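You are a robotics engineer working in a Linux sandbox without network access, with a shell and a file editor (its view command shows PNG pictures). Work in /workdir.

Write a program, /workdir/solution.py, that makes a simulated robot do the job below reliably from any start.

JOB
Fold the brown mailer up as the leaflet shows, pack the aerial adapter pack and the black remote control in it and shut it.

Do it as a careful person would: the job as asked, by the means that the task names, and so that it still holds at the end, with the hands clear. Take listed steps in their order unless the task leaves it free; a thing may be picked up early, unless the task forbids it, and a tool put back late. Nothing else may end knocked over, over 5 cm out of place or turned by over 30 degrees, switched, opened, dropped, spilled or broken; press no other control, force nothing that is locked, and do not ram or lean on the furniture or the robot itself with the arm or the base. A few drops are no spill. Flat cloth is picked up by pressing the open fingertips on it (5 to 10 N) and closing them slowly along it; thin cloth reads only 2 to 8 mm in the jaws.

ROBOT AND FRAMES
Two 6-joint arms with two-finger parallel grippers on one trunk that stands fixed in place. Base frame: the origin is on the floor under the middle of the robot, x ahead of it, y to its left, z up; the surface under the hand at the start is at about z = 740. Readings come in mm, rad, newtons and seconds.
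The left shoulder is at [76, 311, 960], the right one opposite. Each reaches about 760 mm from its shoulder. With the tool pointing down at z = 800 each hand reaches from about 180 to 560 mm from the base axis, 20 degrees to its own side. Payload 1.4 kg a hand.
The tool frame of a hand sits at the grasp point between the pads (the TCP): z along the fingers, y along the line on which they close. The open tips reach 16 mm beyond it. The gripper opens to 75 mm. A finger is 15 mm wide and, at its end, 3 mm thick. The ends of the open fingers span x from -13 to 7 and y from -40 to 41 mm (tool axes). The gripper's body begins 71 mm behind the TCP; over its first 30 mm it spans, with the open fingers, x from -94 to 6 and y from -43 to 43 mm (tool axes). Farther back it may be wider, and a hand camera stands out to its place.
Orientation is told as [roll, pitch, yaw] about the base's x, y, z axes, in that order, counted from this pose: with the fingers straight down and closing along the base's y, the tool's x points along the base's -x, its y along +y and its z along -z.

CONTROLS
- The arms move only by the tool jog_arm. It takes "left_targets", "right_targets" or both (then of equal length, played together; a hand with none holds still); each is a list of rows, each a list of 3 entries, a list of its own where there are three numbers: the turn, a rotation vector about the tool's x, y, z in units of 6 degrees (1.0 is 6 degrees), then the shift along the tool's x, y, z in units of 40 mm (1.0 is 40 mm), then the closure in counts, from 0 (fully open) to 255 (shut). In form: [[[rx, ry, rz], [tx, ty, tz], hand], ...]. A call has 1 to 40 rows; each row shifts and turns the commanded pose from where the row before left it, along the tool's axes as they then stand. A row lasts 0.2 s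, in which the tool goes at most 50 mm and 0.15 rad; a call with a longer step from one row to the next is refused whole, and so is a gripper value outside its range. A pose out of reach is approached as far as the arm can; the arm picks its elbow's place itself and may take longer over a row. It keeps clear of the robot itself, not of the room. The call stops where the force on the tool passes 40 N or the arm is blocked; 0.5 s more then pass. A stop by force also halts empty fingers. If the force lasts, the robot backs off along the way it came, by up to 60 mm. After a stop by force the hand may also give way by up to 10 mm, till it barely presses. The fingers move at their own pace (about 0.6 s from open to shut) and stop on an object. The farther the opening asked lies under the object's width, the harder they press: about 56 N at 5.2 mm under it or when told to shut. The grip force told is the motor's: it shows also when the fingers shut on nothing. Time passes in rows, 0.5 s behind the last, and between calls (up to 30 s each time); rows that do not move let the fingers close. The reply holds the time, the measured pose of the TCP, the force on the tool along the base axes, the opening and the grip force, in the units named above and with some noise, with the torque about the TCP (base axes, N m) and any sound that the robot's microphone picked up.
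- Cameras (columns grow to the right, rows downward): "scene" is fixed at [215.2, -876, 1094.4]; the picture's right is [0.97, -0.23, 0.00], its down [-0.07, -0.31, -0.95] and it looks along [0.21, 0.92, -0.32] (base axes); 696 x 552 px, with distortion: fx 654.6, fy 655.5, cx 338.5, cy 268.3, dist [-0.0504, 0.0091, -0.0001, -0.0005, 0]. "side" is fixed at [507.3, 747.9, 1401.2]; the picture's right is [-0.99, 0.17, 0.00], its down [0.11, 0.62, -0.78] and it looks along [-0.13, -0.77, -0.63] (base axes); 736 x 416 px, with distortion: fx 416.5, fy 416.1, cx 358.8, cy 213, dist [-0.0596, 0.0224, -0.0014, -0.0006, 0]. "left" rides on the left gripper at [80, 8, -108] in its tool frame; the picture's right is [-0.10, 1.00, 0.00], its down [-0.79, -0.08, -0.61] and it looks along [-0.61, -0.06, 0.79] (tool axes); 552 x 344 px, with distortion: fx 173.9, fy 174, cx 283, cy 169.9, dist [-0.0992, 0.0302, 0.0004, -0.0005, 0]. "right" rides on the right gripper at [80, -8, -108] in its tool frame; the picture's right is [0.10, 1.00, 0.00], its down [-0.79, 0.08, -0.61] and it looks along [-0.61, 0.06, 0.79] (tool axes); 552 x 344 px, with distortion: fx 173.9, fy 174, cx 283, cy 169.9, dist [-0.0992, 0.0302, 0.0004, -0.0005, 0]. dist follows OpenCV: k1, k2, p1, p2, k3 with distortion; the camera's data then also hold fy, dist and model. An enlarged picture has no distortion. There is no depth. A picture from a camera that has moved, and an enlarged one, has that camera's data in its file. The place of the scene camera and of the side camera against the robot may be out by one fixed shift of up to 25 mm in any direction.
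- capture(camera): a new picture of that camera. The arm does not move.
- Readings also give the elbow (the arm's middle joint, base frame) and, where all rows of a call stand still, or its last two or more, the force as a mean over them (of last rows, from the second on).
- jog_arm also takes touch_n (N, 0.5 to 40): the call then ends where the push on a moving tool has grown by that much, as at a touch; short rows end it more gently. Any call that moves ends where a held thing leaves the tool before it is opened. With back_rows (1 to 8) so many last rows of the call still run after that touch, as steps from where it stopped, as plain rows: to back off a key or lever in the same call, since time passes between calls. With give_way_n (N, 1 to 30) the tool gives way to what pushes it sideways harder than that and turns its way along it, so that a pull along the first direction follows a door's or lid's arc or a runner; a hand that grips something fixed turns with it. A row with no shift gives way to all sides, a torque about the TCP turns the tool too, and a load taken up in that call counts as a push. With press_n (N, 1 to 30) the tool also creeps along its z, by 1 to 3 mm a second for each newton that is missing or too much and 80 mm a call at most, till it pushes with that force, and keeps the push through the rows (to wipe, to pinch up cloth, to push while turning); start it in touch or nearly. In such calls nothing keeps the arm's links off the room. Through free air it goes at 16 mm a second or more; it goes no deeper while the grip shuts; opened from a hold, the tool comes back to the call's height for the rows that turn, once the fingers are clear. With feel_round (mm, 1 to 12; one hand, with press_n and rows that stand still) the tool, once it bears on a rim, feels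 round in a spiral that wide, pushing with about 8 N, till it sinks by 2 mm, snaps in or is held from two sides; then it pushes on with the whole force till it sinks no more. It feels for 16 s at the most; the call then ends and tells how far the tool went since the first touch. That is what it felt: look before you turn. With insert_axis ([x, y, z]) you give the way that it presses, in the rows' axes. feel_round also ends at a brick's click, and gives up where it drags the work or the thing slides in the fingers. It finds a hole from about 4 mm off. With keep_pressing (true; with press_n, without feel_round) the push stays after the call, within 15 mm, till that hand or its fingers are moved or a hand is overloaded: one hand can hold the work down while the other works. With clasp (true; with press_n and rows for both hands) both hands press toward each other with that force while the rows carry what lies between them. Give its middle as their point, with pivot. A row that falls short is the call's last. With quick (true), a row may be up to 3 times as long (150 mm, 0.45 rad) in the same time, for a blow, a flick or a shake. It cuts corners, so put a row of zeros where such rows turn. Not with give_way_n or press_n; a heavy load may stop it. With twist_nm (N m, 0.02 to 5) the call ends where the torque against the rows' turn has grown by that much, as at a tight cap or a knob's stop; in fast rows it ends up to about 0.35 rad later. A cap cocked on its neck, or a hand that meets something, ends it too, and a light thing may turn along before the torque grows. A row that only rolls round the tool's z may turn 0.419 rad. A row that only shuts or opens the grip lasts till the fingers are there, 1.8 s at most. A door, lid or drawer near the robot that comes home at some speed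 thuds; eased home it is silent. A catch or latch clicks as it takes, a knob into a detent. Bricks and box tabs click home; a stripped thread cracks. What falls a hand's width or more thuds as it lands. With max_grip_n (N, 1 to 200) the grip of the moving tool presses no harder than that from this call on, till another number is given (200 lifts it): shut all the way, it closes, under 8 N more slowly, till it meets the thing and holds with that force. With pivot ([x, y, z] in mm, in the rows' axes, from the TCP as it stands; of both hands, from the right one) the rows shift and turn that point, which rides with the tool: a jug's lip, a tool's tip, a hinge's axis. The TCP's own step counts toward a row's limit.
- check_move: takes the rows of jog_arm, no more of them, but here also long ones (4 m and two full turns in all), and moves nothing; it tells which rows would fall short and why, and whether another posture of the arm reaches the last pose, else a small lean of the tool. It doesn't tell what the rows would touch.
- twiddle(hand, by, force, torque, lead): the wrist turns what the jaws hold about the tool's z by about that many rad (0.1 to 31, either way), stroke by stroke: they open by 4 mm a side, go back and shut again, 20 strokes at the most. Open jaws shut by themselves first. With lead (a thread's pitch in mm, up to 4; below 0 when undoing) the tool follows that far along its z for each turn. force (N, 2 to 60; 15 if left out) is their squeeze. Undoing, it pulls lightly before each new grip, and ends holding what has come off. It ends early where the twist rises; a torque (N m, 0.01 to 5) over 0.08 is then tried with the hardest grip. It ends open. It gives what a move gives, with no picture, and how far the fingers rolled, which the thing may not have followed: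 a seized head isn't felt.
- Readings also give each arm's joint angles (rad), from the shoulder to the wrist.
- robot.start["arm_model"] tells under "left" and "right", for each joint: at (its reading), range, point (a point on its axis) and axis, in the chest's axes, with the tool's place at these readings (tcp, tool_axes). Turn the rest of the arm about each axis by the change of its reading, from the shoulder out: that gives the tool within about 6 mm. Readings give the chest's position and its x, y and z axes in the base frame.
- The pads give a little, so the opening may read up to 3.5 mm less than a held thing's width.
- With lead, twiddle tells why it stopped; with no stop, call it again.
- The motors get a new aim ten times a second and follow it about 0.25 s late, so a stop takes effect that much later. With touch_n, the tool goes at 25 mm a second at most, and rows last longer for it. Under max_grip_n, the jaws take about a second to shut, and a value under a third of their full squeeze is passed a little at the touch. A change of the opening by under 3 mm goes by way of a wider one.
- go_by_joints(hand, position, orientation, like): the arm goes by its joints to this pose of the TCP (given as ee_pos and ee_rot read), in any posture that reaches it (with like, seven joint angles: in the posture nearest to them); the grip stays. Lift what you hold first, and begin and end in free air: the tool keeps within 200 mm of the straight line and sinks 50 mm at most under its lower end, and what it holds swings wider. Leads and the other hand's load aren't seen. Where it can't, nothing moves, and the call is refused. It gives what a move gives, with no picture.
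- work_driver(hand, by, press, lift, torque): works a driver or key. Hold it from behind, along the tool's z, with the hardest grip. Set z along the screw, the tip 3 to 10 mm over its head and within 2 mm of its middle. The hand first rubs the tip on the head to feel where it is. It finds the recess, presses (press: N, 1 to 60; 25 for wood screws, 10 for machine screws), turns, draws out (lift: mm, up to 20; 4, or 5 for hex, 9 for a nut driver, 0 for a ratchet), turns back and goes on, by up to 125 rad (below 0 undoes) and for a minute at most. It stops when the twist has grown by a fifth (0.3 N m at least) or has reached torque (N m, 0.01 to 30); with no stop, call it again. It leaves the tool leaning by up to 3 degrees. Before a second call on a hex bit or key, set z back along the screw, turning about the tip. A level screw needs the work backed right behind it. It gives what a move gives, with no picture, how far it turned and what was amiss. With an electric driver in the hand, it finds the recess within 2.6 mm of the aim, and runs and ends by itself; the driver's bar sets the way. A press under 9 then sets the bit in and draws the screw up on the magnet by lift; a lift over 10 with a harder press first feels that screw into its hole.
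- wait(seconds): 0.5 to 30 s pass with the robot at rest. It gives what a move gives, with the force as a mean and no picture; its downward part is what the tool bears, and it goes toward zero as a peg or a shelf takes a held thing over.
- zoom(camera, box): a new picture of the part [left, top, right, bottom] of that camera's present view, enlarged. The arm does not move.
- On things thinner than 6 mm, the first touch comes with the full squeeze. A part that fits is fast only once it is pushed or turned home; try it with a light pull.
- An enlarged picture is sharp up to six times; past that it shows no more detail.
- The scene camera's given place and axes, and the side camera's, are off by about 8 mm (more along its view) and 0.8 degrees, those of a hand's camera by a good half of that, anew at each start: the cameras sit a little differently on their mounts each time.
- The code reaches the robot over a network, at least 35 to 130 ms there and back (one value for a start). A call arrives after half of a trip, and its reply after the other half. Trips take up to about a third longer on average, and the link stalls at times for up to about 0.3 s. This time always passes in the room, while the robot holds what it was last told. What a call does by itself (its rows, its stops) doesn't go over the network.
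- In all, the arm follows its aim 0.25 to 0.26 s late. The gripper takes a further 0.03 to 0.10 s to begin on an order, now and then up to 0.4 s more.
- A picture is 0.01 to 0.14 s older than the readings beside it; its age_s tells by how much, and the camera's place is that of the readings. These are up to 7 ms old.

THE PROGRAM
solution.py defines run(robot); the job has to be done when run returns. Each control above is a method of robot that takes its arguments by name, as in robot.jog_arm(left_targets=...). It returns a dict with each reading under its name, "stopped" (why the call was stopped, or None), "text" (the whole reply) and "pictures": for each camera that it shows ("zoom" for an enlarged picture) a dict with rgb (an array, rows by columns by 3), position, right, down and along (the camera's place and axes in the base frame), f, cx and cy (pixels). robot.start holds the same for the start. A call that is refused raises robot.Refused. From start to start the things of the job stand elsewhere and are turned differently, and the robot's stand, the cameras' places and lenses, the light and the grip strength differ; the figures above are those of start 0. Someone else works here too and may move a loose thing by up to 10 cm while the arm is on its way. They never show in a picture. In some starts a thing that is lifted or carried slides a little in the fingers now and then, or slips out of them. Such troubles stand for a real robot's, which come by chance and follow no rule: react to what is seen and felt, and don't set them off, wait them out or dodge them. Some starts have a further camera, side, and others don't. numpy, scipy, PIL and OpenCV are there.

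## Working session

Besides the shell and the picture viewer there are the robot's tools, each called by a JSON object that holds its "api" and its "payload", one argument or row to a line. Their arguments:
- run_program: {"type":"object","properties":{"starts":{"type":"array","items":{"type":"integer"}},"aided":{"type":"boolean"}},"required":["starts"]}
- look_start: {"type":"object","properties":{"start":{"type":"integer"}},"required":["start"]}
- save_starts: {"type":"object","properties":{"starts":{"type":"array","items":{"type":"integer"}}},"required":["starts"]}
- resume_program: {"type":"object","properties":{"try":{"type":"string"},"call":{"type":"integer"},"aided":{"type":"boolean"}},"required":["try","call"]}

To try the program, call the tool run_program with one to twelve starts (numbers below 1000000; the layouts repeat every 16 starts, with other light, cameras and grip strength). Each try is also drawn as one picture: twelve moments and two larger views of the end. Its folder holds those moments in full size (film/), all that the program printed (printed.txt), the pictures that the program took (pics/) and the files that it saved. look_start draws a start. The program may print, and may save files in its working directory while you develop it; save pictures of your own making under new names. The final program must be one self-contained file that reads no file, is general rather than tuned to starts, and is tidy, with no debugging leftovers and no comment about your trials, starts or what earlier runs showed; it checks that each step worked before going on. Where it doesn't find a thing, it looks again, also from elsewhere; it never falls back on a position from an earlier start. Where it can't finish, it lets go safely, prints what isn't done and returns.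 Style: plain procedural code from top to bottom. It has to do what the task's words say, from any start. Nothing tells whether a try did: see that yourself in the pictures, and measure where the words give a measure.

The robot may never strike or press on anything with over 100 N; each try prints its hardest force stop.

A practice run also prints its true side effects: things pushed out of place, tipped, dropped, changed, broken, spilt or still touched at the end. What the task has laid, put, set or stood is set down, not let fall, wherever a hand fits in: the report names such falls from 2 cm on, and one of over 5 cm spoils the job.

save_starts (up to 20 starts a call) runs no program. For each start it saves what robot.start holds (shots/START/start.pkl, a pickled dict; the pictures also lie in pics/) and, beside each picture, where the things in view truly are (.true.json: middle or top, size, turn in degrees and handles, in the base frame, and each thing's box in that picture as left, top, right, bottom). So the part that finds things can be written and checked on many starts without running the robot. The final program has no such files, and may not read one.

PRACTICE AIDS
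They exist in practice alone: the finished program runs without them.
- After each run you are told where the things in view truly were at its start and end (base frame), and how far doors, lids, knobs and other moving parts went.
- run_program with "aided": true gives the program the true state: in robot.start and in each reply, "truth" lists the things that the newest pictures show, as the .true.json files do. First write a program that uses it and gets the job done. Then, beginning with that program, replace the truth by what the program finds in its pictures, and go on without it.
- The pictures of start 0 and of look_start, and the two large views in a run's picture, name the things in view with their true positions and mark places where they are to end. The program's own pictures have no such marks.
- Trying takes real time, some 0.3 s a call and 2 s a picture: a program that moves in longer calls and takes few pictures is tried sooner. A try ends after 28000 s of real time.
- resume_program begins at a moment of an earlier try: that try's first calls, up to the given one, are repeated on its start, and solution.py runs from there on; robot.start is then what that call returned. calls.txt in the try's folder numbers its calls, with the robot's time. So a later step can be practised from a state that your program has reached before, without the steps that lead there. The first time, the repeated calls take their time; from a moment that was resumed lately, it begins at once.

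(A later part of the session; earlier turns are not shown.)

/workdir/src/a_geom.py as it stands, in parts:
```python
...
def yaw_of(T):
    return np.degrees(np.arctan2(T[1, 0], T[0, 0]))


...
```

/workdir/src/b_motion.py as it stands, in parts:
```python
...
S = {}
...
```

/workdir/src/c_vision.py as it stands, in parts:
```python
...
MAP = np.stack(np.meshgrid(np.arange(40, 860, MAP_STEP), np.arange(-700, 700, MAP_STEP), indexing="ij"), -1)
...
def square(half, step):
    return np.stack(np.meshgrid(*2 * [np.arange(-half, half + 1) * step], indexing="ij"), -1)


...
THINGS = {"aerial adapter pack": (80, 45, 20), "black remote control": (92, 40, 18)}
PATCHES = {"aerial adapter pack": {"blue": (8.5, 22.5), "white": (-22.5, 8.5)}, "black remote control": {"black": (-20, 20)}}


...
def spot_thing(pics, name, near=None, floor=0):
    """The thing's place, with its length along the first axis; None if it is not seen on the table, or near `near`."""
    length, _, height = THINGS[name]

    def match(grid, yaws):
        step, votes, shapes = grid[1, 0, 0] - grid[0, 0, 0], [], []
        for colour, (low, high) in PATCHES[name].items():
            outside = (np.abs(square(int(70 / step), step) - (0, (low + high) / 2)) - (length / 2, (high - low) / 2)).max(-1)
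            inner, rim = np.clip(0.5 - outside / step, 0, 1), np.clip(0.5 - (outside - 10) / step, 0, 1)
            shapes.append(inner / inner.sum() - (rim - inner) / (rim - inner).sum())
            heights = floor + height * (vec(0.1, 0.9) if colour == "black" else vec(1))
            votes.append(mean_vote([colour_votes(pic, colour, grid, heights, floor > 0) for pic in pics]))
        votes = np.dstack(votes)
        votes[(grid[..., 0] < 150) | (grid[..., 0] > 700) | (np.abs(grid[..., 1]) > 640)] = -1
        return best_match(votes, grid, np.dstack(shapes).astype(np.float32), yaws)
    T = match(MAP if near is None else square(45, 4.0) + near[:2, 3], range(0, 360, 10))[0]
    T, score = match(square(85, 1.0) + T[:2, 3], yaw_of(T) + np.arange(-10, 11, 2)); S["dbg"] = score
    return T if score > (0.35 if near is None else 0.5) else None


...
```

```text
truly, parts that move: brown mailer right front ear turns from 90 (shut) to 0 (open) degrees: -0 at the start, -33.5 to 172 on the way, 89.5 at the end; brown mailer front wall turns from 90 (shut) to 0 (open) degrees: 0 at the start, 0 to 150.9 on the way, 88.8 at the end; brown mailer right outer wall turns from 90 (shut) to 0 (open) degrees: -0 at the start, -0 to 90.3 on the way, 89.6 at the end; brown mailer right wall top turns from 90 (shut) to 0 (open) degrees: 0 at the start, 0 to 90.5 on the way, 89.7 at the end; brown mailer right inner wall turns from 90 (shut) to 0 (open) degrees: 0 at the start, 0 to 110.7 on the way, 89.7 at the end; brown mailer left front ear turns from 90 (shut) to 0 (open) degrees: -0 at the start, -33.5 to 172 on the way, 89.5 at the end; brown mailer right back ear turns from 90 (shut) to 0 (open) degrees: 0 at the start, -76 to 172 on the way, 89.5 at the end; brown mailer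 back wall turns from 90 (shut) to 0 (open) degrees: -0 at the start, -0 to 160.6 on the way, 90.4 at the end
The mailer is folded, packed and shut.

start 123: the program ran to its end; ended at 632 s after 282 calls; force stops 0; side effects: none; picture: runs/098_start123/film.png
truly, at the start (base frame, mm): brown mailer middle [510.0, 5.0, 741.0], turned 68.0 degrees; aerial adapter pack middle [588.0, -366.0, 750.0], turned 134.0 degrees; brown mailer inside top [506.0, 7.0, 743.0], turned 68.0 degrees; black remote control middle [426.0, 299.0, 749.0], turned -35.0 degrees; brown mailer right lid wing middle [386.0, 168.0, 741.0], turned to 0.0 degrees (shut 90.0, open 0.0); brown mailer tuck flap middle [271.0, 100.0, 741.0], turned to -0.0 degrees (shut 90.0, open 0.0); brown mailer left inner wall middle [438.0, -175.0, 741.0], turned to 0.0 degrees (shut 90.0, open 0.0); brown mailer right back ear middle [472.0, 144.0, 741.0], turned to 0.0 degrees (shut 90.0, open 0.0)
truly, at the end (base frame, mm): brown mailer middle [437.0, 30.0, 741.0], turned -86.0 degrees; aerial adapter pack middle [445.0, 1.0, 753.0], turned -175.0 degrees; black remote control middle [441.0, 65.0, 752.0], turned -87.0 degrees; brown mailer left wall top middle [430.0, 120.0, 805.0], turned to 88.7 degrees (shut 90.0, open 0.0); brown mailer left front ear middle [399.0, 117.0, 772.0], turned to 89.5 degrees (shut 90.0, open 0.0); brown mailer left outer wall middle [430.0, 123.0, 773.0], turned to 89.6 degrees (shut 90.0, open 0.0); brown mailer left inner wall middle [431.0, 116.0, 774.0], turned to 90.7 degrees (shut 90.0, open 0.0); brown mailer left lid wing middle [433.0, 106.0, 780.0], turned to 103.3 degrees (shut 90.0, open 0.0); brown mailer left back ear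 middle [461.0, 122.0, 771.0], turned to 89.5 degrees (shut 90.0, open 0.0); brown mailer right wall top middle [444.0, -60.0, 805.0], turned to 89.7 degrees (shut 90.0, open 0.0); brown mailer right front ear middle [412.0, -63.0, 772.0], turned to 89.5 degrees (shut 90.0, open 0.0); brown mailer right outer wall middle [444.0, -64.0, 773.0], turned to 89.6 degrees (shut 90.0, open 0.0); brown mailer lid middle [438.0, 30.0, 802.0], turned to 91.8 degrees (shut 90.0, open 0.0); brown mailer right inner wall middle [444.0, -56.0, 774.0], turned to 89.6 degrees (shut 90.0, open 0.0); brown mailer right lid wing middle [444.0, -47.0, 780.0], turned to 103.1 degrees (shut 90.0, open 0.0); brown mailer front wall middle [380.0, 25.0, 773.0], turned to 89.4 degrees (shut 90.0, open 0.0)
truly, parts that move: brown mailer right lid wing turns from 90 (shut) to 0 (open) degrees: 0 at the start, 0 to 172 on the way, 103.1 at the end; brown mailer tuck flap turns from 90 (shut) to 0 (open) degrees: -0 at the start, -0 to 115.2 on the way, 87.7 at the end; brown mailer left inner wall turns from 90 (shut) to 0 (open) degrees: 0 at the start, 0 to 111.4 on the way, 90.7 at the end; brown mailer right back ear turns from 90 (shut) to 0 (open) degrees: 0 at the start, -71.8 to 172 on the way, 89.5 at the end; brown mailer left wall top turns from 90 (shut) to 0 (open) degrees: 0 at the start, 0 to 90.3 on the way, 88.7 at the end; brown mailer lid turns from 90 (shut) to 0 (open) degrees: -0 at the start, -22 to 91.8 on the way, 91.8 at the end; brown mailer left outer wall turns from 90 (shut) to 0 (open) degrees: -0 at the start, -0 to 90.5 on the way, 89.6 at the end; brown mailer left back ear turns from 90 (shut) to 0 (open) degrees: 0 at the start, -71.8 to 172 on the way, 89.5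 at the end
The mailer is folded, packed and shut.
```

```bash
cd /workdir && ls runs/098_start112 runs/098_start112/film && ls runs/098_start112/pics | tail -12 && cat w/dm.py
```

```text
runs/098_start112:
calls.txt
film
film.png
pics
printed.txt
solution.py

runs/098_start112/film:
00_0s.png
01_32s.png
02_59s.png
03_90s.png
04_119s.png
05_151s.png
06_202s.png
07_254s.png
08_318s.png
09_395s.png
10_516s.png
11_607s.png
254_right.json
254_right.png
256_left.json
256_left.png
265_left.json
265_left.png
266_right.json
266_right.png
317_left.json
317_left.png
318_right.json
318_right.png
import sys,glob
from PIL import Image
P=glob.glob(f'/workdir/runs/{sys.argv[1]}*')[0]+'/pics/'
fs=[f for a in sys.argv[2:] for k,i in [a.split(':')] for f in [sorted(glob.glob(P+f'*_{k}.png'))[int(i)]]]
ims=[Image.open(f).convert('RGB').resize((620,400)) for f in fs];n=len(ims)
M=Image.new('RGB',(620*min(n,2),400*((n+1)//2)))
for i,im in enumerate(ims): M.paste(im,((i%2)*620,(i//2)*400))
M.save('/workdir/w/m.png')
```

View /workdir/runs/098_start112/film.png

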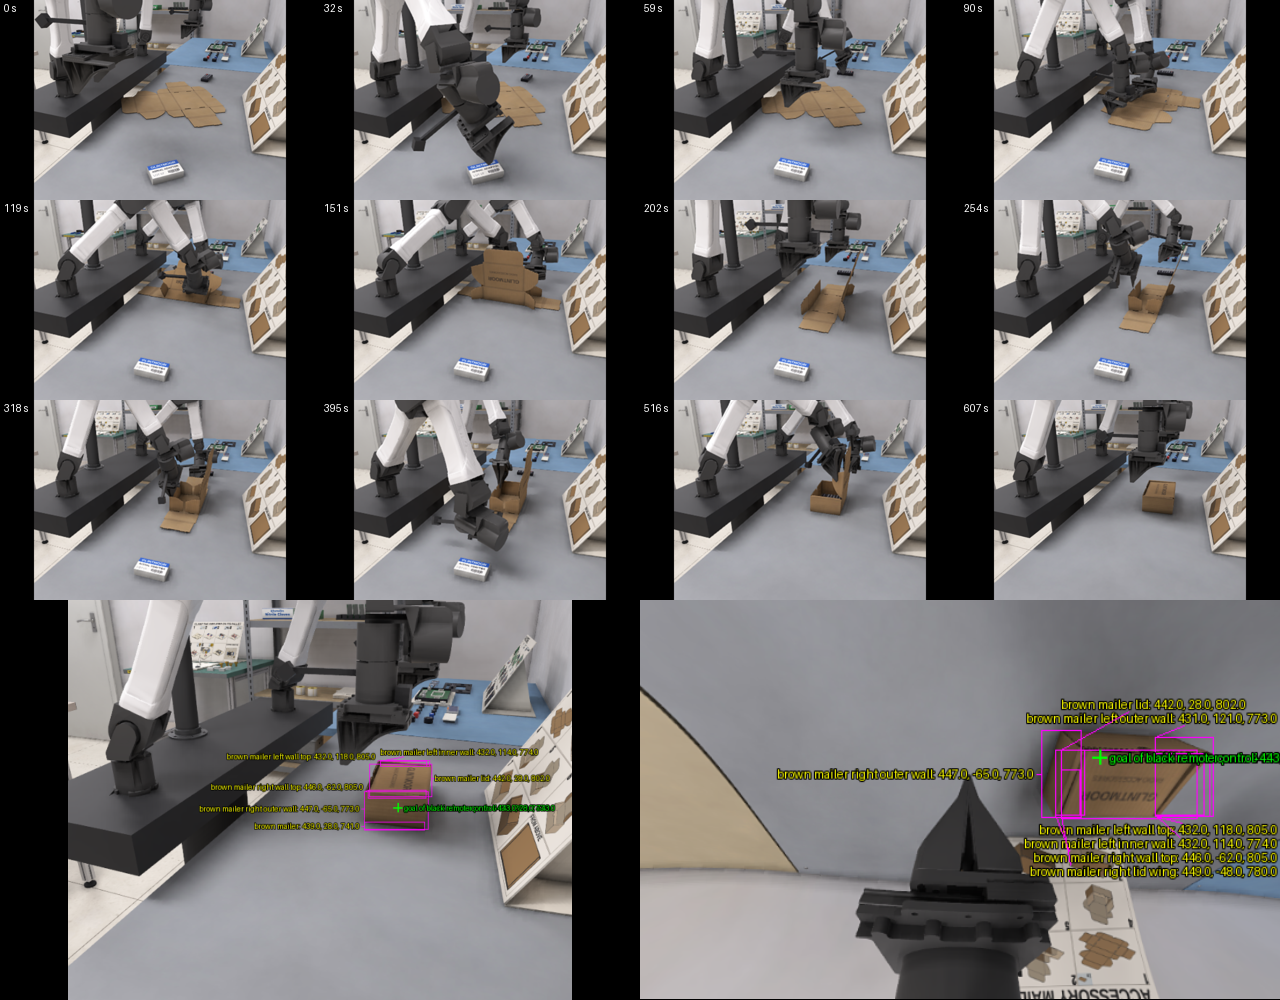

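```bash
cd /workdir
cat > w/ends.py <<'E'
import sys,glob
from PIL import Image,ImageDraw
ds=sorted(glob.glob(f'/workdir/runs/{sys.argv[1]}_start*'))
M=Image.new('RGB',(4*400,((len(ds)+3)//4)*400))
for i,d in enumerate(ds):
    L=sorted(glob.glob(d+'/pics/*_left.png'));R=sorted(glob.glob(d+'/pics/*_right.png'))
    x,y=(i%4)*400,(i//4)*400
    M.paste(Image.open(R[-2]).convert('RGB').crop((300,40,552,290)).resize((200,200)),(x,y))
    M.paste(Image.open(L[-2]).convert('RGB').crop((0,40,252,290)).resize((200,200)),(x+200,y))
    M.paste(Image.open(R[-1]).convert('RGB').crop((300,40,552,290)).resize((200,200)),(x,y+200))
    M.paste(Image.open(L[-1]).convert('RGB').crop((0,40,252,290)).resize((200,200)),(x+200,y+200))
    ImageDraw.Draw(M).text((x+4,y+4),d.split('start')[-1],fill=(255,255,0))
M.save('/workdir/w/m.png')
E
python3 w/ends.py 098
```

```text
(no output)
```

View /workdir/w/m.png

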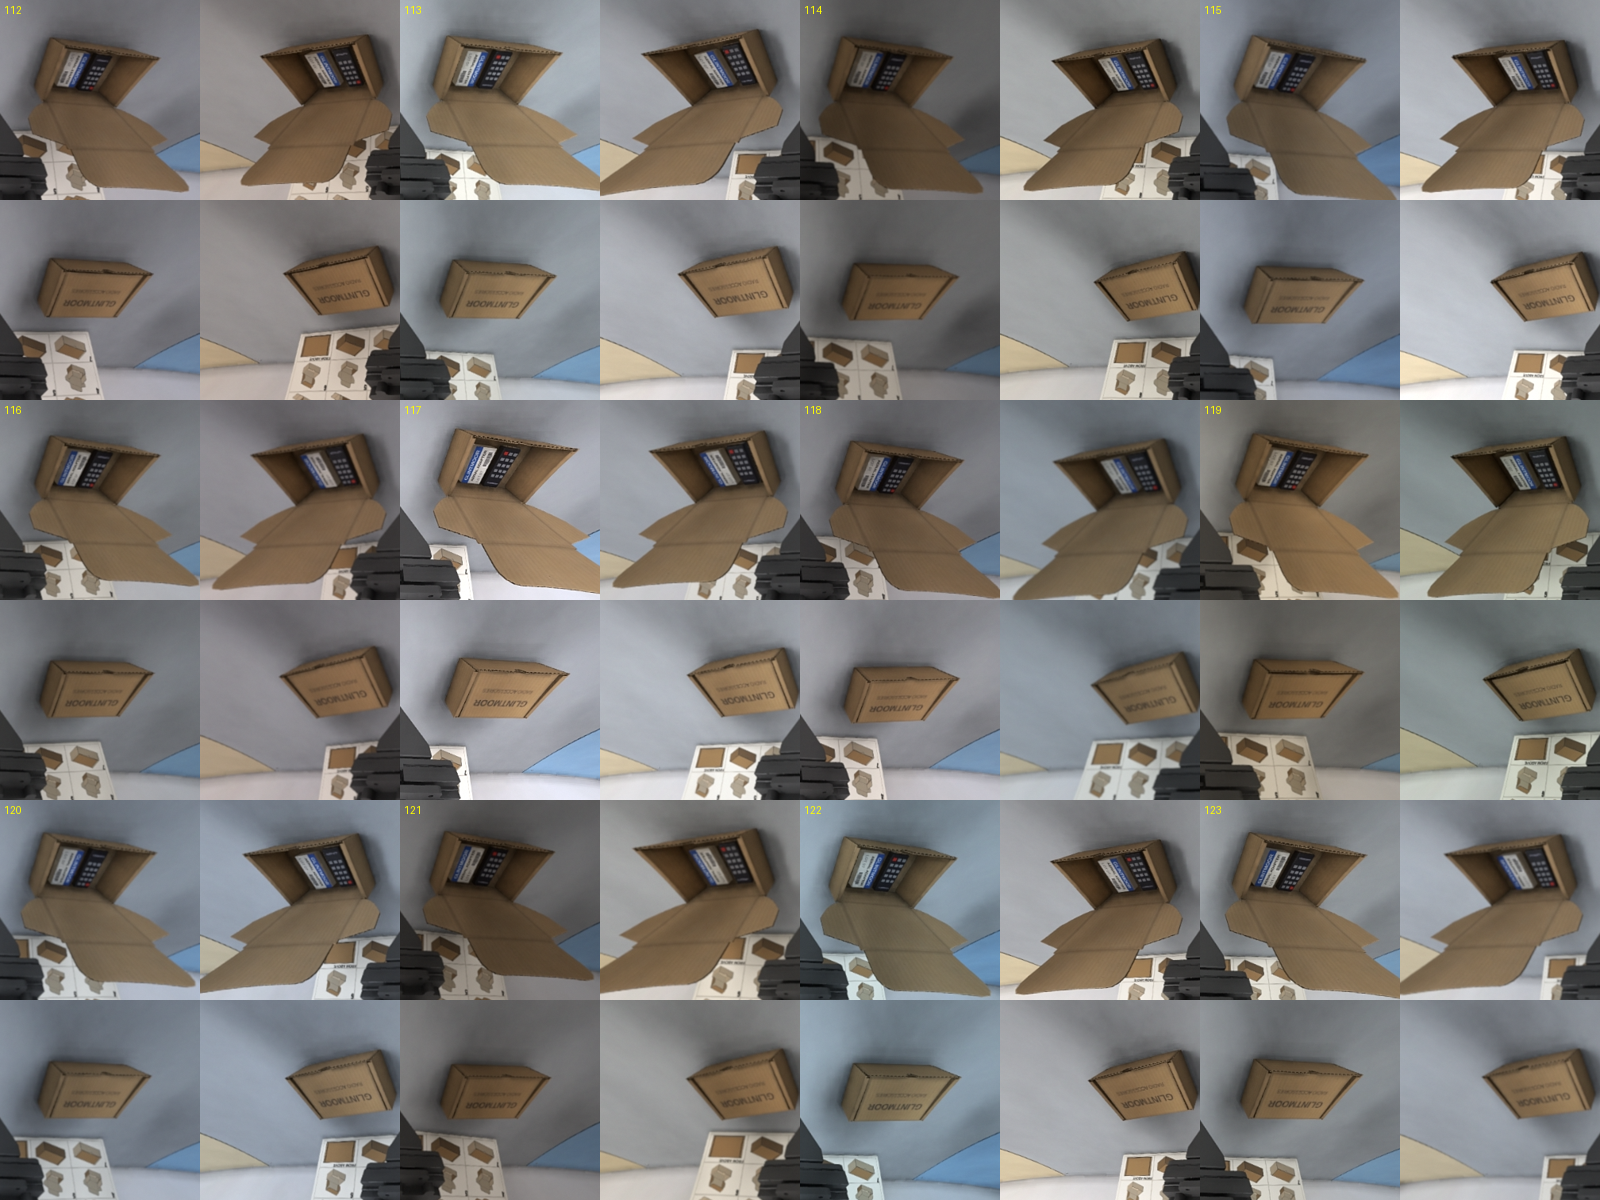

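```bash
cd /workdir && head -5 runs/098_start115/calls.txt | cut -c1-200; for d in runs/098_start*; do echo "== $d"; grep -n -i -E "stop|left the|thud|blocked|refus" $d/calls.txt | cut -c1-220; done | head -80
```

```text
1 2.5 s jog_arm
2 2.6 s capture
3 2.7 s capture
4 4.5 s jog_arm
5 4.6 s capture
== runs/098_start112
== runs/098_start113
== runs/098_start114
== runs/098_start115
== runs/098_start116
== runs/098_start117
== runs/098_start118
== runs/098_start119
== runs/098_start120
== runs/098_start121
== runs/098_start122
== runs/098_start123
```

```bash
cd /workdir && cat src/e_fold.py
```

```text
# ---------------------------------------------------------------- folding
# Places and directions are in the mailer's frame here, mirrored in u while S["flip"] is -1.

WORK = flat_at(392, 0, -90)


def tip(p, yaw, lean, toward, opening=0, pitch=0):
    """The tool's pose with its fingertips at p; with an opening, the one that lies away from `toward`.
    A pitch turns it about the line of the jaws, so that the fin rises."""
    if S["flip"] < 0:
        p, yaw, toward = (-p[0], p[1], p[2]), 180 - yaw, 180 - toward
    R = tool((0, 0, 0), yaw, lean, toward)[:3, :3] @ rot((0, -np.radians(pitch), 0))
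    return S["box"] @ frame(R, p - R @ vec(0, -np.sign(R[:, 1] @ rot_z(toward)[:, 0]) * opening / 2, 16))


def pushing(hand, T, force):
    return pressing(hand, T, S["box"][:3, :3] @ (vec(S["flip"], 1, 1) * force))


def pinned(hand, u, v, yaw, lean, toward, force=(0, 0, -9)):
    """The poses by which a shut hand comes down on the card and holds it."""
    T = tip((u, v, CARD + 2), yaw, lean, toward)
    return [frame(p=(0, 0, 25)) @ T, T, pushing(hand, T, force)]


def on_flap(hinge, out, r, angle, off=0.0):
    """The point r from a crease, `off` behind the flap that lay toward `out` and is turned up by `angle`."""
    a, d = np.radians(angle), rot_z(out)[:, 0]
    return vec(*hinge, CARD / 2) + d * (r * np.cos(a) + off * np.sin(a)) + vec(0, 0, r * np.sin(a) - off * np.cos(a))


def edge_lift(hand, panel, spot, out, yaw, angle, push, bend, follow=1.0, pitch=0):
    """The poses by which a finger's pad takes a flat panel up by its edge, which faces `out` at `spot`, and those
    by which it lets go. It pushes against the edge with `push` N; `bend` N across the panel make its crease give."""
    n = rot_z(out)[:, 0]

    def turned(a):
        return turn_about(vec(*PANELS[panel][1], CARD / 2), vec(*PANELS[panel][2], 0), np.radians(a))

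    def at(a, off, up=0.0):
        return tip(apply(turned(a), vec(*spot, CARD / 2 + up) + off * n), yaw, 5 - a * follow, out + 180, 62, pitch)

    def bearing(a, inward, up):
        return pushing(hand, at(a, -1), turned(a)[:3, :3] @ (vec(0, 0, up) - inward * n))
    path = [at(0, 14, 18), at(0, 12, -8), at(0, -10, -8), bearing(0, push / 2, -6), bearing(0, push, -6)]
    path += [bearing(angle * t, push, min(bend + 2, 20 * t)) for t in (0.03, 0.08, 0.15, 0.25, 0.4, 0.6, 0.8, 1.0)]
    return path, [at(angle - 3, 8), at(angle - 8, 25)]


def wall_push(hand, s, u, a, newtons):
    """The pose in which a finger pushes on the back wall (s = 1) or the front wall (s = -1), turned up by a."""
    r, lean = np.interp(a, (90, 130), (50, 51)), np.interp(a, (20, 60, 90, 135, 175), (62, 72, 68, 50, 36))
    along = on_flap((0, 0), 90 * s, 0, np.interp(a, (20, 100, 130, 155), (20, 100, 150, 176)), -newtons) - (0, 0, CARD / 2)
    return pushing(hand, tip(on_flap((u, 56.5 * s), 90 * s, r, a, 4), 0, lean, -90 * s), along)


def raise_wall(hand, s, u, first):
    must(move({hand: [wall_push(hand, s, u, a, 4.5) for a in np.linspace(first, 120, 9)]}, mm=10)); note("at 120")
    move({hand: [wall_push(hand, s, u, 128, 4.5), wall_push(hand, s, u, 136, 8)]}, mm=12); note("at 136")


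def overbend_wall(hand, s, u):
    """Presses a wall down over the floor so far that it springs back to upright."""
    move({hand: [wall_push(hand, s, u, a, f) for a, f in ((144, 13), (152, 17), (160, 22), (168, 26))]}, mm=12, rest=10); note("over")
    must(move({hand: [wall_push(hand, s, u, a, 0) for a in range(150, 69, -16)] + [tip((u, 135 * s, 60), 0, 60, -90 * s)]}, mm=18))


def lift_lid(folder, holder):
    """Takes the flat lid up by its wing's edge, so that it stays a little off the table."""
    lift, leave = edge_lift(folder, "lid", (-98, 216.3), 110, 20, 29, 11, 2)
    hold = pinned(holder, -52, 95, 0, 48, 90, (-1, 3, -24))
    must(move({holder: [raised(hold[0], 30)], folder: [raised(lift[0], 30)]}, opening={holder: 0, folder: 62}))
    must(move({holder: hold}, mm=20))
    must(move({folder: lift[:5]}, mm=10)); note("push")
    must(move({folder: lift[5:]}, mm=8)); note("up")
    must(move({folder: leave + [tip((-60, 310, 90), 0, 10, -90)]}, mm=25))
    must(move({holder: hold[1::-1]}, mm=25))


def fold_back_wall(folder, holder, angle):
    """Folds the back wall up from `angle`. A flat one is first drawn up by the lid. The fingertip passes low under the
    tuck flap's crease, where it would catch, and lifts close to the lid's crease, or that one would give instead."""
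    hold = pinned(holder, -15, -26, 0, 55, 90, (0, 1, -22))
    if angle < 35:
        start = [tip((0, 320, 70), 0, 30, -90), tip((0, 320, 40), 0, 55, -90), tip((0, 305, 10), 0, 55, -90)]
        under = [(272, 10, 55), (250, 20, 68), (212, 34, 76), (186, 70, 82), (152, 48, 82), (144, 44, 80)]
        arc = ((40, 100, 80), (55, 103, 80), (70, 105, 80), (85, 106, 80), (98, 106, 80), (70, 103, 80), (50, 98, 78), (44, 48, 72))
        under += [(*on_flap((0, 56.5), 90, r, a)[1:], lean) for a, r, lean in arc]
    else:
        start = [tip((0, 310, 100), 0, 45, -90), tip((0, 290, 55), 0, 72, -90)]
        under = [(160, 45, 75), (*on_flap((0, 56.5), 90, 50, angle, 15)[1:], 72)]
    must(move({holder: hold, folder: start}, mm=20, opening={holder: 0, folder: 0})); note("held")
    must(move({folder: [tip((0, v, w), 0, lean, -90) for v, w, lean in under]}, mm=14)); note("under")
    raise_wall(folder, 1, 0, max(angle, 50))
    overbend_wall(folder, 1, 0)
    must(move({holder: hold[1::-1] + [tip((0, -100, 80), 0, 50, 90)]}, mm=25)); note("back")


def fold_front_wall(folder, holder, angle):
    """Folds the front wall up from `angle`. To get a finger under a flat one, the holder tips the mailer by its lid."""
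    def tilting(a, v=70):
        return tip(apply(turn_about(vec(0, 56.5, 0), vec(-1, 0, 0), np.radians(a)), (0, v, 205)), 0, 35, 0)
    over = [tip((0, 200, 150), 0, 30, -90), tip((0, 160, 250), 0, 42, 0), tip((0, 20, 250), 0, 42, 0), tilting(0, 20)]
    must(move({holder: over, folder: [tip((52, -170, 60), 0, 55, 90)]}, opening={holder: 0, folder: 0})); note("over")
    if angle < 25:
        must(move({holder: [tilting(a) for a in (0, 12, 24)]}, mm=12)); note("tilt")
        must(move({folder: [tip((52, -150, 14), 0, 60, 90), tip((52, -97, 12), 0, 60, 90)]}, mm=15))
        must(move({holder: [tilting(12), tilting(0), tilting(0, 10)]}, mm=15))
        S["box"] = S["box"] @ frame(p=(0, 10, 0))
    hold = pinned(holder, -50, 22, -10, 16, 30, (0, -1, -25))
    must(move({holder: [raised(hold[0], 60)] + hold}, mm=15)); note("held")
    raise_wall(folder, -1, 52, max(angle - 10, 25))
    over = [tip((-50, 10, 90), 0, 15, 0), tip((-15, 10, 180), 0, 32, -20), tip((0, 20, 255), 0, 42, -10), tip((0, 180, 255), 0, 42, 0)]
    must(move({holder: hold[1::-1] + over + [own_side(holder, 330, 300, 960)]}, mm=30)); note("lifted")
    overbend_wall(folder, -1, 52); note("front")


def pinch(hand, poses, opening):
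    """Comes in along poses of the mailer's frame and shuts the jaws on card. Where it gets none, it looks again."""
    poses = [inv(S["box"]) @ T for T in poses]
    for _ in range(3):
        path = [S["box"] @ T for T in poses]
        must(move({hand: path[:2]}, opening={hand: opening}, mm=35))
        must(move({hand: path[2:]}, mm=18))
        if jaws(hand, 0, 3) > 1:
            return
        jaws(hand, opening); note("missed")
        must(move({hand: path[::-1]}, mm=25))
        relocate()
    raise Trouble("the mailer could not be gripped")


def carry(hand, goal, fin):
    """Slides the mailer to `goal` by its front wall."""
    pinch(hand, [tip((0, v, w), fin, 0, 0) for v, w in ((-110, 110), (-56.5, 85), (-56.5, 33))], 55); note("pinch")
    held, grip = inv(S["box"]) @ where(hand), inv(S["box"]) @ tip((0, -56.5, 33), fin, 0, 0)
    path = [raised(blend(S["box"], goal, t) @ grip, 2) for t in np.linspace(0, 1, 6)]
    must(move({hand: path}, mm=20, rad=0.07))
    B = where(hand) @ inv(held)
    S["box"] = flat_at(*B[:2, 3], yaw_of(B)); note("carried")
    jaws(hand, 45)
    must(move({hand: [tip((0, -56.5, 85), fin, 0, 0)]}, mm=25))


def turn_lid_away(hand):
    """Turns the mailer in two grips till its front wall faces the robot."""
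    s = S["flip"] = SIDE[OTHER[hand]]
    must(move({OTHER[hand]: [own_side(OTHER[hand], 330, 300, 960)]}))
    carry(hand, flat_at(WORK[0, 3], -50 * s, -90 + 35 * s), 0)
    must(move({hand: [own_side(hand, 300, 210, 860, yaw) for yaw in (-40, 40, 120)]}))
    carry(hand, WORK, 180)
    must(move({hand: [own_side(hand, 310, 150, 860, 90), own_side(hand, 340, 220, 880)]}))


def put_back():
    """Slides the mailer back to its working place if it has strayed."""
    for _ in range(3):
        mm, rad = gap(S["box"], WORK)
        if mm < 28 and rad < 0.14:
            return
        hand = HANDS[int(S["box"][1, 3] < 0)]
        S["flip"] = SIDE[OTHER[hand]]
        must(move({OTHER[hand]: [own_side(OTHER[hand], 330, 300, 960)], hand: [own_side(hand, 300, 210, 860, 120)]}))
        carry(hand, WORK, 180)
        must(move({hand: [own_side(hand, 310, 150, 860, 90), own_side(hand, 340, 220, 880)]}))
        relocate()
    raise Trouble("the mailer could not be slid into place")


def wall_grip(tilt=0, shift=(0, 0, 0)):
    """The holder's pose on the front wall, with the folder's side of the mailer tilted up."""
    return tip(apply(turn_about(vec(-93, 0, 0), vec(0, -1, 0), np.radians(tilt)), vec(-54, -56.5, 41) + shift), 0, 38 + tilt, 0)


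def hold_front(holder, folder):
    """The holder pinches the front wall and presses the mailer down by it."""
    S["flip"] = SIDE[holder]
    must(move({folder: [tip((210, 0, 120), 60, 40, 180)]}, opening={folder: 0}))
    pinch(holder, [wall_grip(0, shift) for shift in ((-70, -35, 95), (-12, -20, 55), (-3, -20, 10), (0, 0, 0))], 55)
    must(move({holder: [pushing(holder, wall_grip(), (0, 0, -16))]}, mm=15)); note("held")


def let_go(holder):
    must(move({holder: [wall_grip()]}, mm=15))
    jaws(holder, 40)
    must(move({holder: [wall_grip(0, (-12, 0, 55)), wall_grip(0, (-140, 0, 95))]}, mm=25)); note("let go")


def fold_ears(folder):
    """Folds both ears on the folder's side in, nearly flat against their walls. The back ear is pushed low down
    at first: a higher push would turn its wall instead."""
    def back(e, r=38, off=7):
        u, v = rot_z(-e)[:2, :2] @ (r, off)
        w, yaw, lean, toward = (np.interp(e, (40, 100, 165), x) for x in ((11, 24, 28), (88, 40, 20), (58, 46, 46), (180, 158, 132)))
        return tip((90 + u, 56.5 + v, w), yaw, lean, toward)

    def front(e, r=38, off=7):
        u, v = rot_z(-e)[:2, :2] @ (r, off)
        return tip((90 + u, -56.5 - v, 28), 20, 45, np.interp(e, (0, 90, 165), (170, 183, 202)))
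    up = frame(p=(0, 0, 25))
    for at in (back, front):
        must(move({folder: [up @ at(-10, 95, 20), up @ at(-40, 60, 20), at(-40, 50, 18)]}, mm=30))
        must(move({folder: [at(e) for e in range(-40, 211, 25)]}, mm=14, rest=4)); note("flat")
        must(move({folder: [at(e) for e in (170, 140, 110)] + [at(100, 40, 25), up @ at(100, 50, 70)]}, mm=18)); note("ear")
    must(move({folder: [tip((200, -20, 110), 60, 40, 180)]}, mm=25))


def at_side(u, w, lean, opening=0, v=-30, pitch=10):
    return tip((u, v, w), 90, lean, 180, opening, pitch)


def behind_side(angle):
    """The folder's pose behind the side wall when that is turned up by `angle`."""
    a = np.radians(angle)
    return at_side(93.3 + 78 * np.cos(a), 1.5 + 78 * np.sin(a), 60, 0, 35 * a - 37, 19 * a + 6)


def stand_side(folder, holder):
    """Pushes the back wall upright, gets a finger under the side wall while the holder tilts the mailer, and stands
    it up. Tells whether it got there."""
    behind = [tip(p, 90, 67, 180) for p in ((190, 50, 50), (160, 92, 32), (76, 92, 32), (76, 64, 35), (76, 82, 35), (165, 82, 35))]
    must(move({folder: behind[:3]}, mm=30))
    must(move({folder: [behind[3], pushing(folder, behind[3], (0, -3, 0))]}, mm=12, rest=2)); note("upright")
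    must(move({folder: behind[4:] + [at_side(255, 50, 55, v=0), at_side(255, 25, 55)]}, mm=30))
    must(move({holder: [wall_grip(), wall_grip(9, (0, 0, 4))]}, mm=15, rad=0.05)); note("tilted")
    must(move({folder: [at_side(250, 10, 58), at_side(185, 10, 58)]}, mm=20)); note("under")
    must(move({holder: [wall_grip(), pushing(holder, wall_grip(), (0, 0, -16))]}, mm=15, rad=0.05)); note("down")
    must(move({folder: [behind_side(a) for a in range(12, 93, 10)]}, mm=12)); note("stands")
    return np.linalg.norm(fingertip(folder) - apply(behind_side(92), (0, 0, 16))) < 14


def press_side(hand):
    palm = at_side(90, 12, 0, 0, 25, 47)
    move({hand: [pressing(hand, palm, (0, 0, -f), (6, 0, -71)) for f in (0, 10, 20, 28)]}, mm=6, rest=4, jolts=0); note(f"palm {S['clicks']}")
    must(move({hand: [palm]}, mm=15))


def roll_side(folder, holder):
    """Rolls the inner half of a standing side wall over the ears, squeezes the two halves together and presses on
    them with the palm till both tabs have clicked into the floor's slots. One more press takes them right home."""
    must(move({folder: [at_side(130, 22, 60, 75, 20, 38)]}, mm=12, opening={folder: 75}))
    roll = ((94, 24, 60, 75), (94, 22, 45, 70), (94, 21, 32, 58), (94, 20, 18, 44), (94, 20, 6, 32), (93, 22, 0, 22), (93, 22, 0, 22))
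    path = [pushing(folder, at_side(*r, 22, 42), (0, 0, -f)) for r, f in zip(roll, (0, 2, 4, 4, 4, 2, 0))]
    must(move({folder: path}, mm=12, rad=0.09, opening={folder: [r[3] for r in roll]})); note("rolled")
    must(move({holder: [wall_grip()]}, mm=15))
    for _ in range(4):
        for _ in range(3):
            width = jaws(folder, 5, 1)
            if width < 10.5:
                break
        note("squeezed")
        jaws(folder, 14, 1)
        jaws(folder, width + 0.5, 3); note("gripped")
        press_side(folder)
        if S["clicks"] >= 2:
            press_side(folder)
            break
        jaws(folder, 22, 1)
        must(move({folder: [path[-1]]}, mm=12))
    jaws(folder, 30, 1)
    must(move({folder: [at_side(90, 90, 0, 0, 15, 40), at_side(200, 120, 25)]}, mm=25)); note("seated")
```

```bash
cd /workdir && for d in runs/098_start*; do echo "$(basename $d): $(grep go_by $d/calls.txt | awk '{printf "%s(%ds) ",$1,$2}')  | caps: $(grep capture $d/calls.txt | awk '$2>400{printf "%d ",$2}')"; done; grep -h -E "stop:|THING held|PACKED" runs/094_start3[2-5]/log.txt | cut -c1-170
```

```text
098_start112: 147(328s) 148(329s) 154(337s) 155(338s) 158(341s) 159(342s)   | caps: 451 451 455 473 473 476 494 494 607 607 
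098_start113: 156(357s) 157(359s) 189(439s) 190(440s)   | caps: 474 475 479 497 497 501 519 519 636 636 
098_start114: 152(342s) 153(343s) 159(351s) 160(352s) 189(423s) 190(424s)   | caps: 463 463 468 486 486 489 507 507 621 621 
098_start115: 143(325s) 144(326s) 150(334s) 151(335s) 185(418s) 186(419s)   | caps: 455 455 461 480 480 483 502 502 622 622 
098_start116: 153(345s) 154(346s) 185(415s) 186(416s)   | caps: 449 449 453 471 471 475 493 493 607 607 
098_start117: 139(326s) 140(326s) 149(350s) 150(351s) 174(403s) 175(404s)   | caps: 443 443 448 467 467 471 489 490 608 608 
098_start118: 156(347s) 157(348s) 190(425s) 191(426s)   | caps: 458 458 463 481 481 485 503 503 623 623 
098_start119: 146(326s) 147(328s) 155(344s) 156(345s) 183(409s) 184(410s) 190(418s) 191(419s)   | caps: 452 452 457 474 474 478 496 496 610 610 
098_start120: 154(338s) 155(339s) 187(415s) 188(416s) 194(424s) 195(425s) 200(437s) 201(438s)   | caps: 462 462 466 484 484 488 505 505 619 619 
098_start121: 147(340s) 148(341s) 154(349s) 155(350s) 159(362s) 160(363s) 165(376s) 166(377s) 211(481s) 212(482s)   | caps: 466 466 471 488 488 492 510 510 514 533 533 653 653 
098_start122: 162(363s) 163(364s) 167(376s) 168(377s) 201(453s) 202(454s) 208(462s) 209(463s)   | caps: 415 415 497 497 503 506 525 525 529 547 547 661 661 
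098_start123: 152(345s) 153(346s) 160(355s) 161(356s) 165(367s) 166(369s) 193(432s) 194(433s)   | caps: 471 471 476 494 494 498 516 516 631 631 
THING held aerial at 29,-8,1 z93 tilt4
PACKED aerial 0.73 27,1,1
THING held black  at -36,0,-0 z92 tilt1
PACKED black  0.64 -31,9,-3
   stop: stopped in row 8 (left hand): the held thing left the tool; the commanded pose is now the measured one clicks 2
   stop: stopped in row 21 (right hand): the held thing left the tool; the commanded pose is now the measured one clicks 0
THING held aerial at 31,-4,1 z97 tilt2
PACKED aerial 0.66 27,3,-1
THING held black  at -34,-4,-1 z95 tilt2
PACKED black  0.67 -32,2,-1
   stop: stopped in row 21 (left hand): the held thing left the tool; the commanded pose is now the measured one clicks 0
   stop: stopped in row 5 (left hand): the held thing left the tool; the commanded pose is now the measured one clicks 2
   stop: stopped in row 21 (right hand): the held thing left the tool; the commanded pose is now the measured one clicks 0
   stop: stopped in row 6 (right hand): the held thing left the tool; the commanded pose is now the measured one clicks 2
   stop: stopped in row 5 (right hand): the held thing left the tool; the commanded pose is now the measured one clicks 2
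THING held aerial at 25,-7,1 z97 tilt1
PACKED aerial 0.68 26,-0,-0
THING held black  at -37,-5,-0 z93 tilt2
PACKED black  0.64 -28,8,-2
   stop: stopped in row 32 (left hand): the force on the tool passed its limit at 42 N (the readings are from after the clicks 2
   stop: stopped in row 21 (right hand): the held thing left the tool; the commanded pose is now the measured one clicks 0
   stop: stopped in row 2 (right hand): the held thing left the tool; the commanded pose is now the measured one clicks 0
THING held aerial at 28,-3,1 z92 tilt1
PACKED aerial 0.74 26,5,-0
THING held black  at -35,-4,-2 z93 tilt1
PACKED black  0.65 -28,1,-0
```

```bash
cd /workdir && ls -d runs/08[0-9]*/ runs/09[0-4]*/ | wc -l; for f in runs/0[789]*/log.txt; do awk -v f=$f '/^taken/{t=1;p=$0} /^(carried|parked|set) /{ if(s){print f; print "   " substr(p,1,90); print "   " substr(s,1,90); print "   " substr($0,1,90); s=""} ; if($1!="carried")t=0} /held thing left/{if(t&&/stop:/)s=$0}' $f; done; grep -l "^taken" runs/0[789]*/log.txt | wc -l; sed -n 1,200p w/col.py | head -70
```

```text
65
runs/082_start17/log.txt
   taken t=37 R[206 -161  6]F[0 -1 -1]w44g26 off1,1,0,z0,t0 
      stop: stopped in row 14 (right hand): the held thing left the tool; the commanded pose 
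   parked t=44 R[353 -182  24]F[0 1 0]w71g0 off1,1,0,z0,t0 
runs/082_start29/log.txt
   taken t=462 L[-246 -16  7]F[-1 -1 2]w39g28 R[383 -134 171]F[0 0 1]w0g37 off0,1,0,z0,t0 
      stop: stopped in row 12 (left hand): the held thing left the tool; the commanded pose i
   carried t=467 L[-95 -35 99]F[0 0 0]w0g39 off0,1,0,z0,t0 
runs/082_start31/log.txt
   taken t=55 L[-306  63  6]F[-1 0 0]w40g27 R[282 42 135]F[0 -1 0]w70g0 off1,-1,-0,z0,t0 
      stop: stopped in row 7 (left hand): the held thing left the tool; the commanded pose is
   parked t=61 L[-438 118  22]F[0 -1 0]w65g0 off1,-1,-0,z0,t0 
runs/084_start26/log.txt
   taken t=477 L[-434  -9  8]F[0 -1 1]w39g30 R[203 -9 168]F[0 -1 0]w0g36 off1,0,1,z0,t0 
      stop: stopped in row 11 (left hand): the held thing left the tool; the commanded pose i
   carried t=481 L[-230 -47  58]F[0 -1 0]w1g0 off1,0,1,z0,t0 
runs/086_start45/log.txt
   taken t=492 L[-419  -5  7]F[1 0 2]w39g27 R[220 -17 170]F[0 -1 0]w0g36 off-0,-0,0,z0,t0 
      stop: stopped in row 17 (left hand): the held thing left the tool; the commanded pose i
   carried t=497 L[-52 -47 101]F[1 0 0]w0g13 off-0,-0,0,z0,t0 
70
# offline clearance / reach helper
import pickle,sys,glob
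for f in sorted(glob.glob('/workdir/src/[a-y]_*.py')): exec(open(f).read())
exec(open('/workdir/w/dev.py').read())
class R0: start=pickle.load(open('/workdir/shots/15/start.pkl','rb'))
begin(R0)
def boxpts(x,y,z,d=6):
    g=np.array(np.meshgrid(*[np.linspace(a,b,max(2,int(abs(b-a)/d)+1)) for a,b in (x,y,z)])).reshape(3,-1).T
    return g
def hand_parts(w):
    P={}
    for s,n in ((1,'f+'),(-1,'f-')):
        pts=[]
        for z in np.r_[16:-57:-3,-57:-72:-5]:
            t=np.interp(-z,[-16,12,54,71],[3,7.5,26,26]);xf=np.interp(-z,[-16,57],[-5.5,-90])
            for x in np.linspace(xf,6.5,max(3,int((6.5-xf)/4))):
                for y in (0,t/2,t): pts.append((x,s*(w/2+y),z))
        P[n]=np.array(pts)
    P['body']=boxpts((-94,6),(-43,43),(-92,-71))
    a=np.radians(np.arange(0,360,15))
    P['cyl']=np.array([(-44+31*np.cos(t),31*np.sin(t),z) for t in a for z in range(-195,-91,8)])
    P['cam']=np.vstack([boxpts((68,106),(-22,22),(-138,-102)),boxpts((-14,70),(-6,6),(-128,-114))])
    return P
def seg_dist(poly,P):
    A=np.array(poly,float);B=np.roll(A,-1,0);d=B-A
    t=np.clip(((P[:,None]-A)*d).sum(-1)/(d*d).sum(-1),0,1)
    return np.linalg.norm(P[:,None]-A-t[...,None]*d,axis=-1).min(1)
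def clear(T,w,angles,lim=8,skip=()):
    """T in the box frame"""
    F=panel_frames(angles);out={}
    for pn,pts in hand_parts(w).items():
        W=apply(T,pts)
        if W[:,2].min()<lim and 'table' not in skip: out[pn+'/table']=round(W[:,2].min(),1)
        for n,(_,_,_,poly) in PANELS.items():
            if n in skip: continue
            L=apply(inv(F[n]),W);h=np.abs(L[:,2]-1.5)-1.5;m=h<lim
            if not m.any(): continue
            L=L[m];h=h[m];ins=in_polygon(poly,L[:,:2]);e=seg_dist(poly,L[:,:2])
            d=np.where(ins,h,np.hypot(np.maximum(h,0),e))
            pen=ins&(h<1.5)
            v=-e[pen].max() if pen.any() and (L[ins,2].min()<0 and L[ins,2].max()>3) else d.min()
            if v<lim: out[pn+'/'+n]=round(float(v),1)
    return out
def hh(Tl,wl,Tr,wr):
    from scipy.spatial import cKDTree
    a=apply(Tl,np.vstack(list(hand_parts(wl).values())));b=apply(Tr,np.vstack(list(hand_parts(wr).values())))
    return round(cKDTree(a).query(b)[0].min())
def tp(p,yaw=0,lean=0,toward=0,pt=(0,0,16)):
    T=tool([0,0,0],yaw,lean,toward); T[:3,3]=np.array(p,float)-T[:3,:3]@np.array(pt,float)
    return T
def reach(hand,T,x0s=(310,360,420),y0=0):
    o=[]
    for x0 in x0s:
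        W=frame(rot_z(-90),[x0,y0,740])@T;ch=S['chain'][hand];best=None
        for q6 in (0,1.5,-1.5):
            q=S['q'][hand].copy();q[5]=q6;q[0]=np.arctan2(W[1,3]-ch['point'][0][1],W[0,3]-76);q[4]=np.pi/2
            q,m=inverse(ch,W,q)
            mar=np.degrees(np.minimum(q-ch['range'][:,0],ch['range'][:,1]-q))
            if best is None or (round(m,1),-mar.min())<best[0]: best=((round(m,1),-mar.min()),mar.argmin()+1)
        pts=apply(W,np.vstack(list(hand_parts(0).values())))
        o.append(f"{x0}:"+(f"miss{best[0][0]:.0f}" if best[0][0]>.5 else f"{-best[0][1]:.0f}")+f"(j{best[1]}) x{pts[:,0].min():.0f}..{pts[:,0].max():.0f}")
    return ' '.join(o)
def draw(items,angles,views=((0,0),(90,0),(0,90),(35,30)),sc=1.1,size=460):
    F=panel_frames(angles);ims=[]
    for az,el in views:
        a,e=np.radians([az,el]);r=vec(np.cos(a),np.sin(a),0);f=vec(-np.sin(a)*np.cos(e),np.cos(a)*np.cos(e),-np.sin(e));up=np.cross(r,f)
        pj=lambda P:np.c_[size/2+sc*P@r,size*(.8-.3*np.sin(e))-sc*P@up].astype(np.int32)
        im=np.full((size,size,3),255,'u1')
        for T,w in items:
            for n,p in hand_parts(w).items():
```

```bash
cd /workdir && cp -r src src_bak_098 && python3 - <<'E'
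import re
p='src/c_vision.py';s=open(p).read()
s=s.replace('''PATCHES = {"aerial adapter pack": {"blue": (8.5, 22.5), "white": (-22.5, 8.5)}, "black remote control": {"black": (-20, 20)}}
''','''FACES = {"aerial adapter pack": [{"blue": (8.5, 22.5), "white": (-22.5, 8.5)}, {"white": (-22.5, 22.5)}],
         "black remote control": [{"black": (-20, 20)}]}
''')
s=s.replace('''    """The thing's place, with its length along the first axis; None if it is not seen on the table, or near `near`."""''','''    """The thing's place, with its length along the first axis; None if it is not seen on the table, or near `near`.
    Each of its faces is known by bands of colour along its length. The plain underside has to match better."""''')
s=s.replace("    def match(grid, yaws):\n        step, votes, shapes","    def match(face, grid, yaws):\n        step, votes, shapes")
s=s.replace("in PATCHES[name].items():","in face.items():")
s=s.replace('''    T = match(MAP if near is None else square(45, 4.0) + near[:2, 3], range(0, 360, 10))[0]
    T, score = match(square(85, 1.0) + T[:2, 3], yaw_of(T) + np.arange(-10, 11, 2)); S["dbg"] = score
    return T if score > (0.35 if near is None else 0.5) else None
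''','''    for face, enough in zip(FACES[name], (0.35 if near is None else 0.5, 0.6)):
        T = match(face, MAP if near is None else square(45, 4.0) + near[:2, 3], range(0, 360, 10))[0]
        T, score = match(face, square(85, 1.0) + T[:2, 3], yaw_of(T) + np.arange(-10, 11, 2)); S["dbg"] = score
        if score > enough:
            return T
    return None
''')
open(p,'w').write(s)
E
grep -h PACKED runs/08[46]*/log.txt runs/094*/log.txt | awk '{print $2,$3,$4}' | sort | awk '{printf "%s %s | ",substr($1,1,1),$3} END{print ""}'; ls runs/094_start32/*.pkl | xargs -n1 basename | tr '\n' ' '; ls -d runs/09[5-7]*; ls runs/096*/*.pkl runs/097*/*.pkl
```

```text
a 26,7,1 | a 27,3,-1 | a 25,4,1 | a 26,-0,-0 | a 26,3,-0 | a 26,4,-0 | a 27,3,-1 | a 28,2,-1 | a 24,1,-0 | a 28,4,1 | a 27,4,-1 | a 27,3,-0 | a 29,7,3 | a 27,1,1 | a 28,-1,1 | a 29,1,1 | a 29,7,3 | a 26,5,-0 | a 27,4,-1 | a 24,3,1 | a 26,3,2 | a 27,5,0 | a 29,4,-1 | a 26,6,0 | a 27,5,-0 | a 25,4,-0 | a 28,4,0 | a 28,5,1 | b None | b None | b None | b None | b None | b None | b None | b -179,-47,-0 | b -28,2,-1 | b -31,3,-1 | b -26,5,-8 | b -29,1,-1 | b -31,7,-1 | b -28,6,1 | b -28,8,-2 | b -29,4,-4 | b -30,3,-1 | b -31,9,-3 | b -28,1,-0 | b -29,5,-2 | b -32,3,-2 | b -27,9,-8 | b -29,3,-3 | b -29,6,-3 | b -32,2,-1 | b -34,2,0 | b -31,7,-0 | b -30,6,-0 | b -31,8,-1 | b -30,5,0 | 
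d_box_04_fold_back.pkl d_box_05_fold_front.pkl d_box_06_fold_front.pkl d_box_07_fold_in_ears.pkl d_box_08_fold_in_ears.pkl d_box_09_fold_sides.pkl d_box_10_fold_sides.pkl d_box_13_packed.pkl d_box_16_packed.pkl d_box_17_shut.pkl d_survey_01_.pkl d_thing_02_hover.pkl d_thing_03_hover.pkl d_thing_11_hover.pkl d_thing_12_held.pkl d_thing_14_hover.pkl d_thing_15_held.pkl mark_end.pkl mark_fold_back.pkl mark_fold_front.pkl mark_fold_in_ears.pkl mark_fold_sides.pkl mark_front.pkl mark_lay_out.pkl mark_pack_things.pkl mark_placed.pkl mark_shut.pkl mark_side+.pkl mark_side-.pkl mark_wings.pkl runs/095_start58
runs/095_start59
runs/096_start32
runs/097_start32
runs/096_start32/d_box_13_packed.pkl
runs/096_start32/d_thing_11_hover.pkl
runs/096_start32/d_thing_12_held.pkl
runs/096_start32/mark_end.pkl
runs/097_start32/d_box_13_main.pkl
runs/097_start32/d_box_17_main.pkl
runs/097_start32/d_drop_14_aeria.pkl
runs/097_start32/d_drop_18_black.pkl
runs/097_start32/d_thing_11_hover.pkl
runs/097_start32/d_thing_12_held.pkl
runs/097_start32/d_thing_15_hover.pkl
runs/097_start32/d_thing_16_held.pkl
runs/097_start32/mark_end.pkl
```

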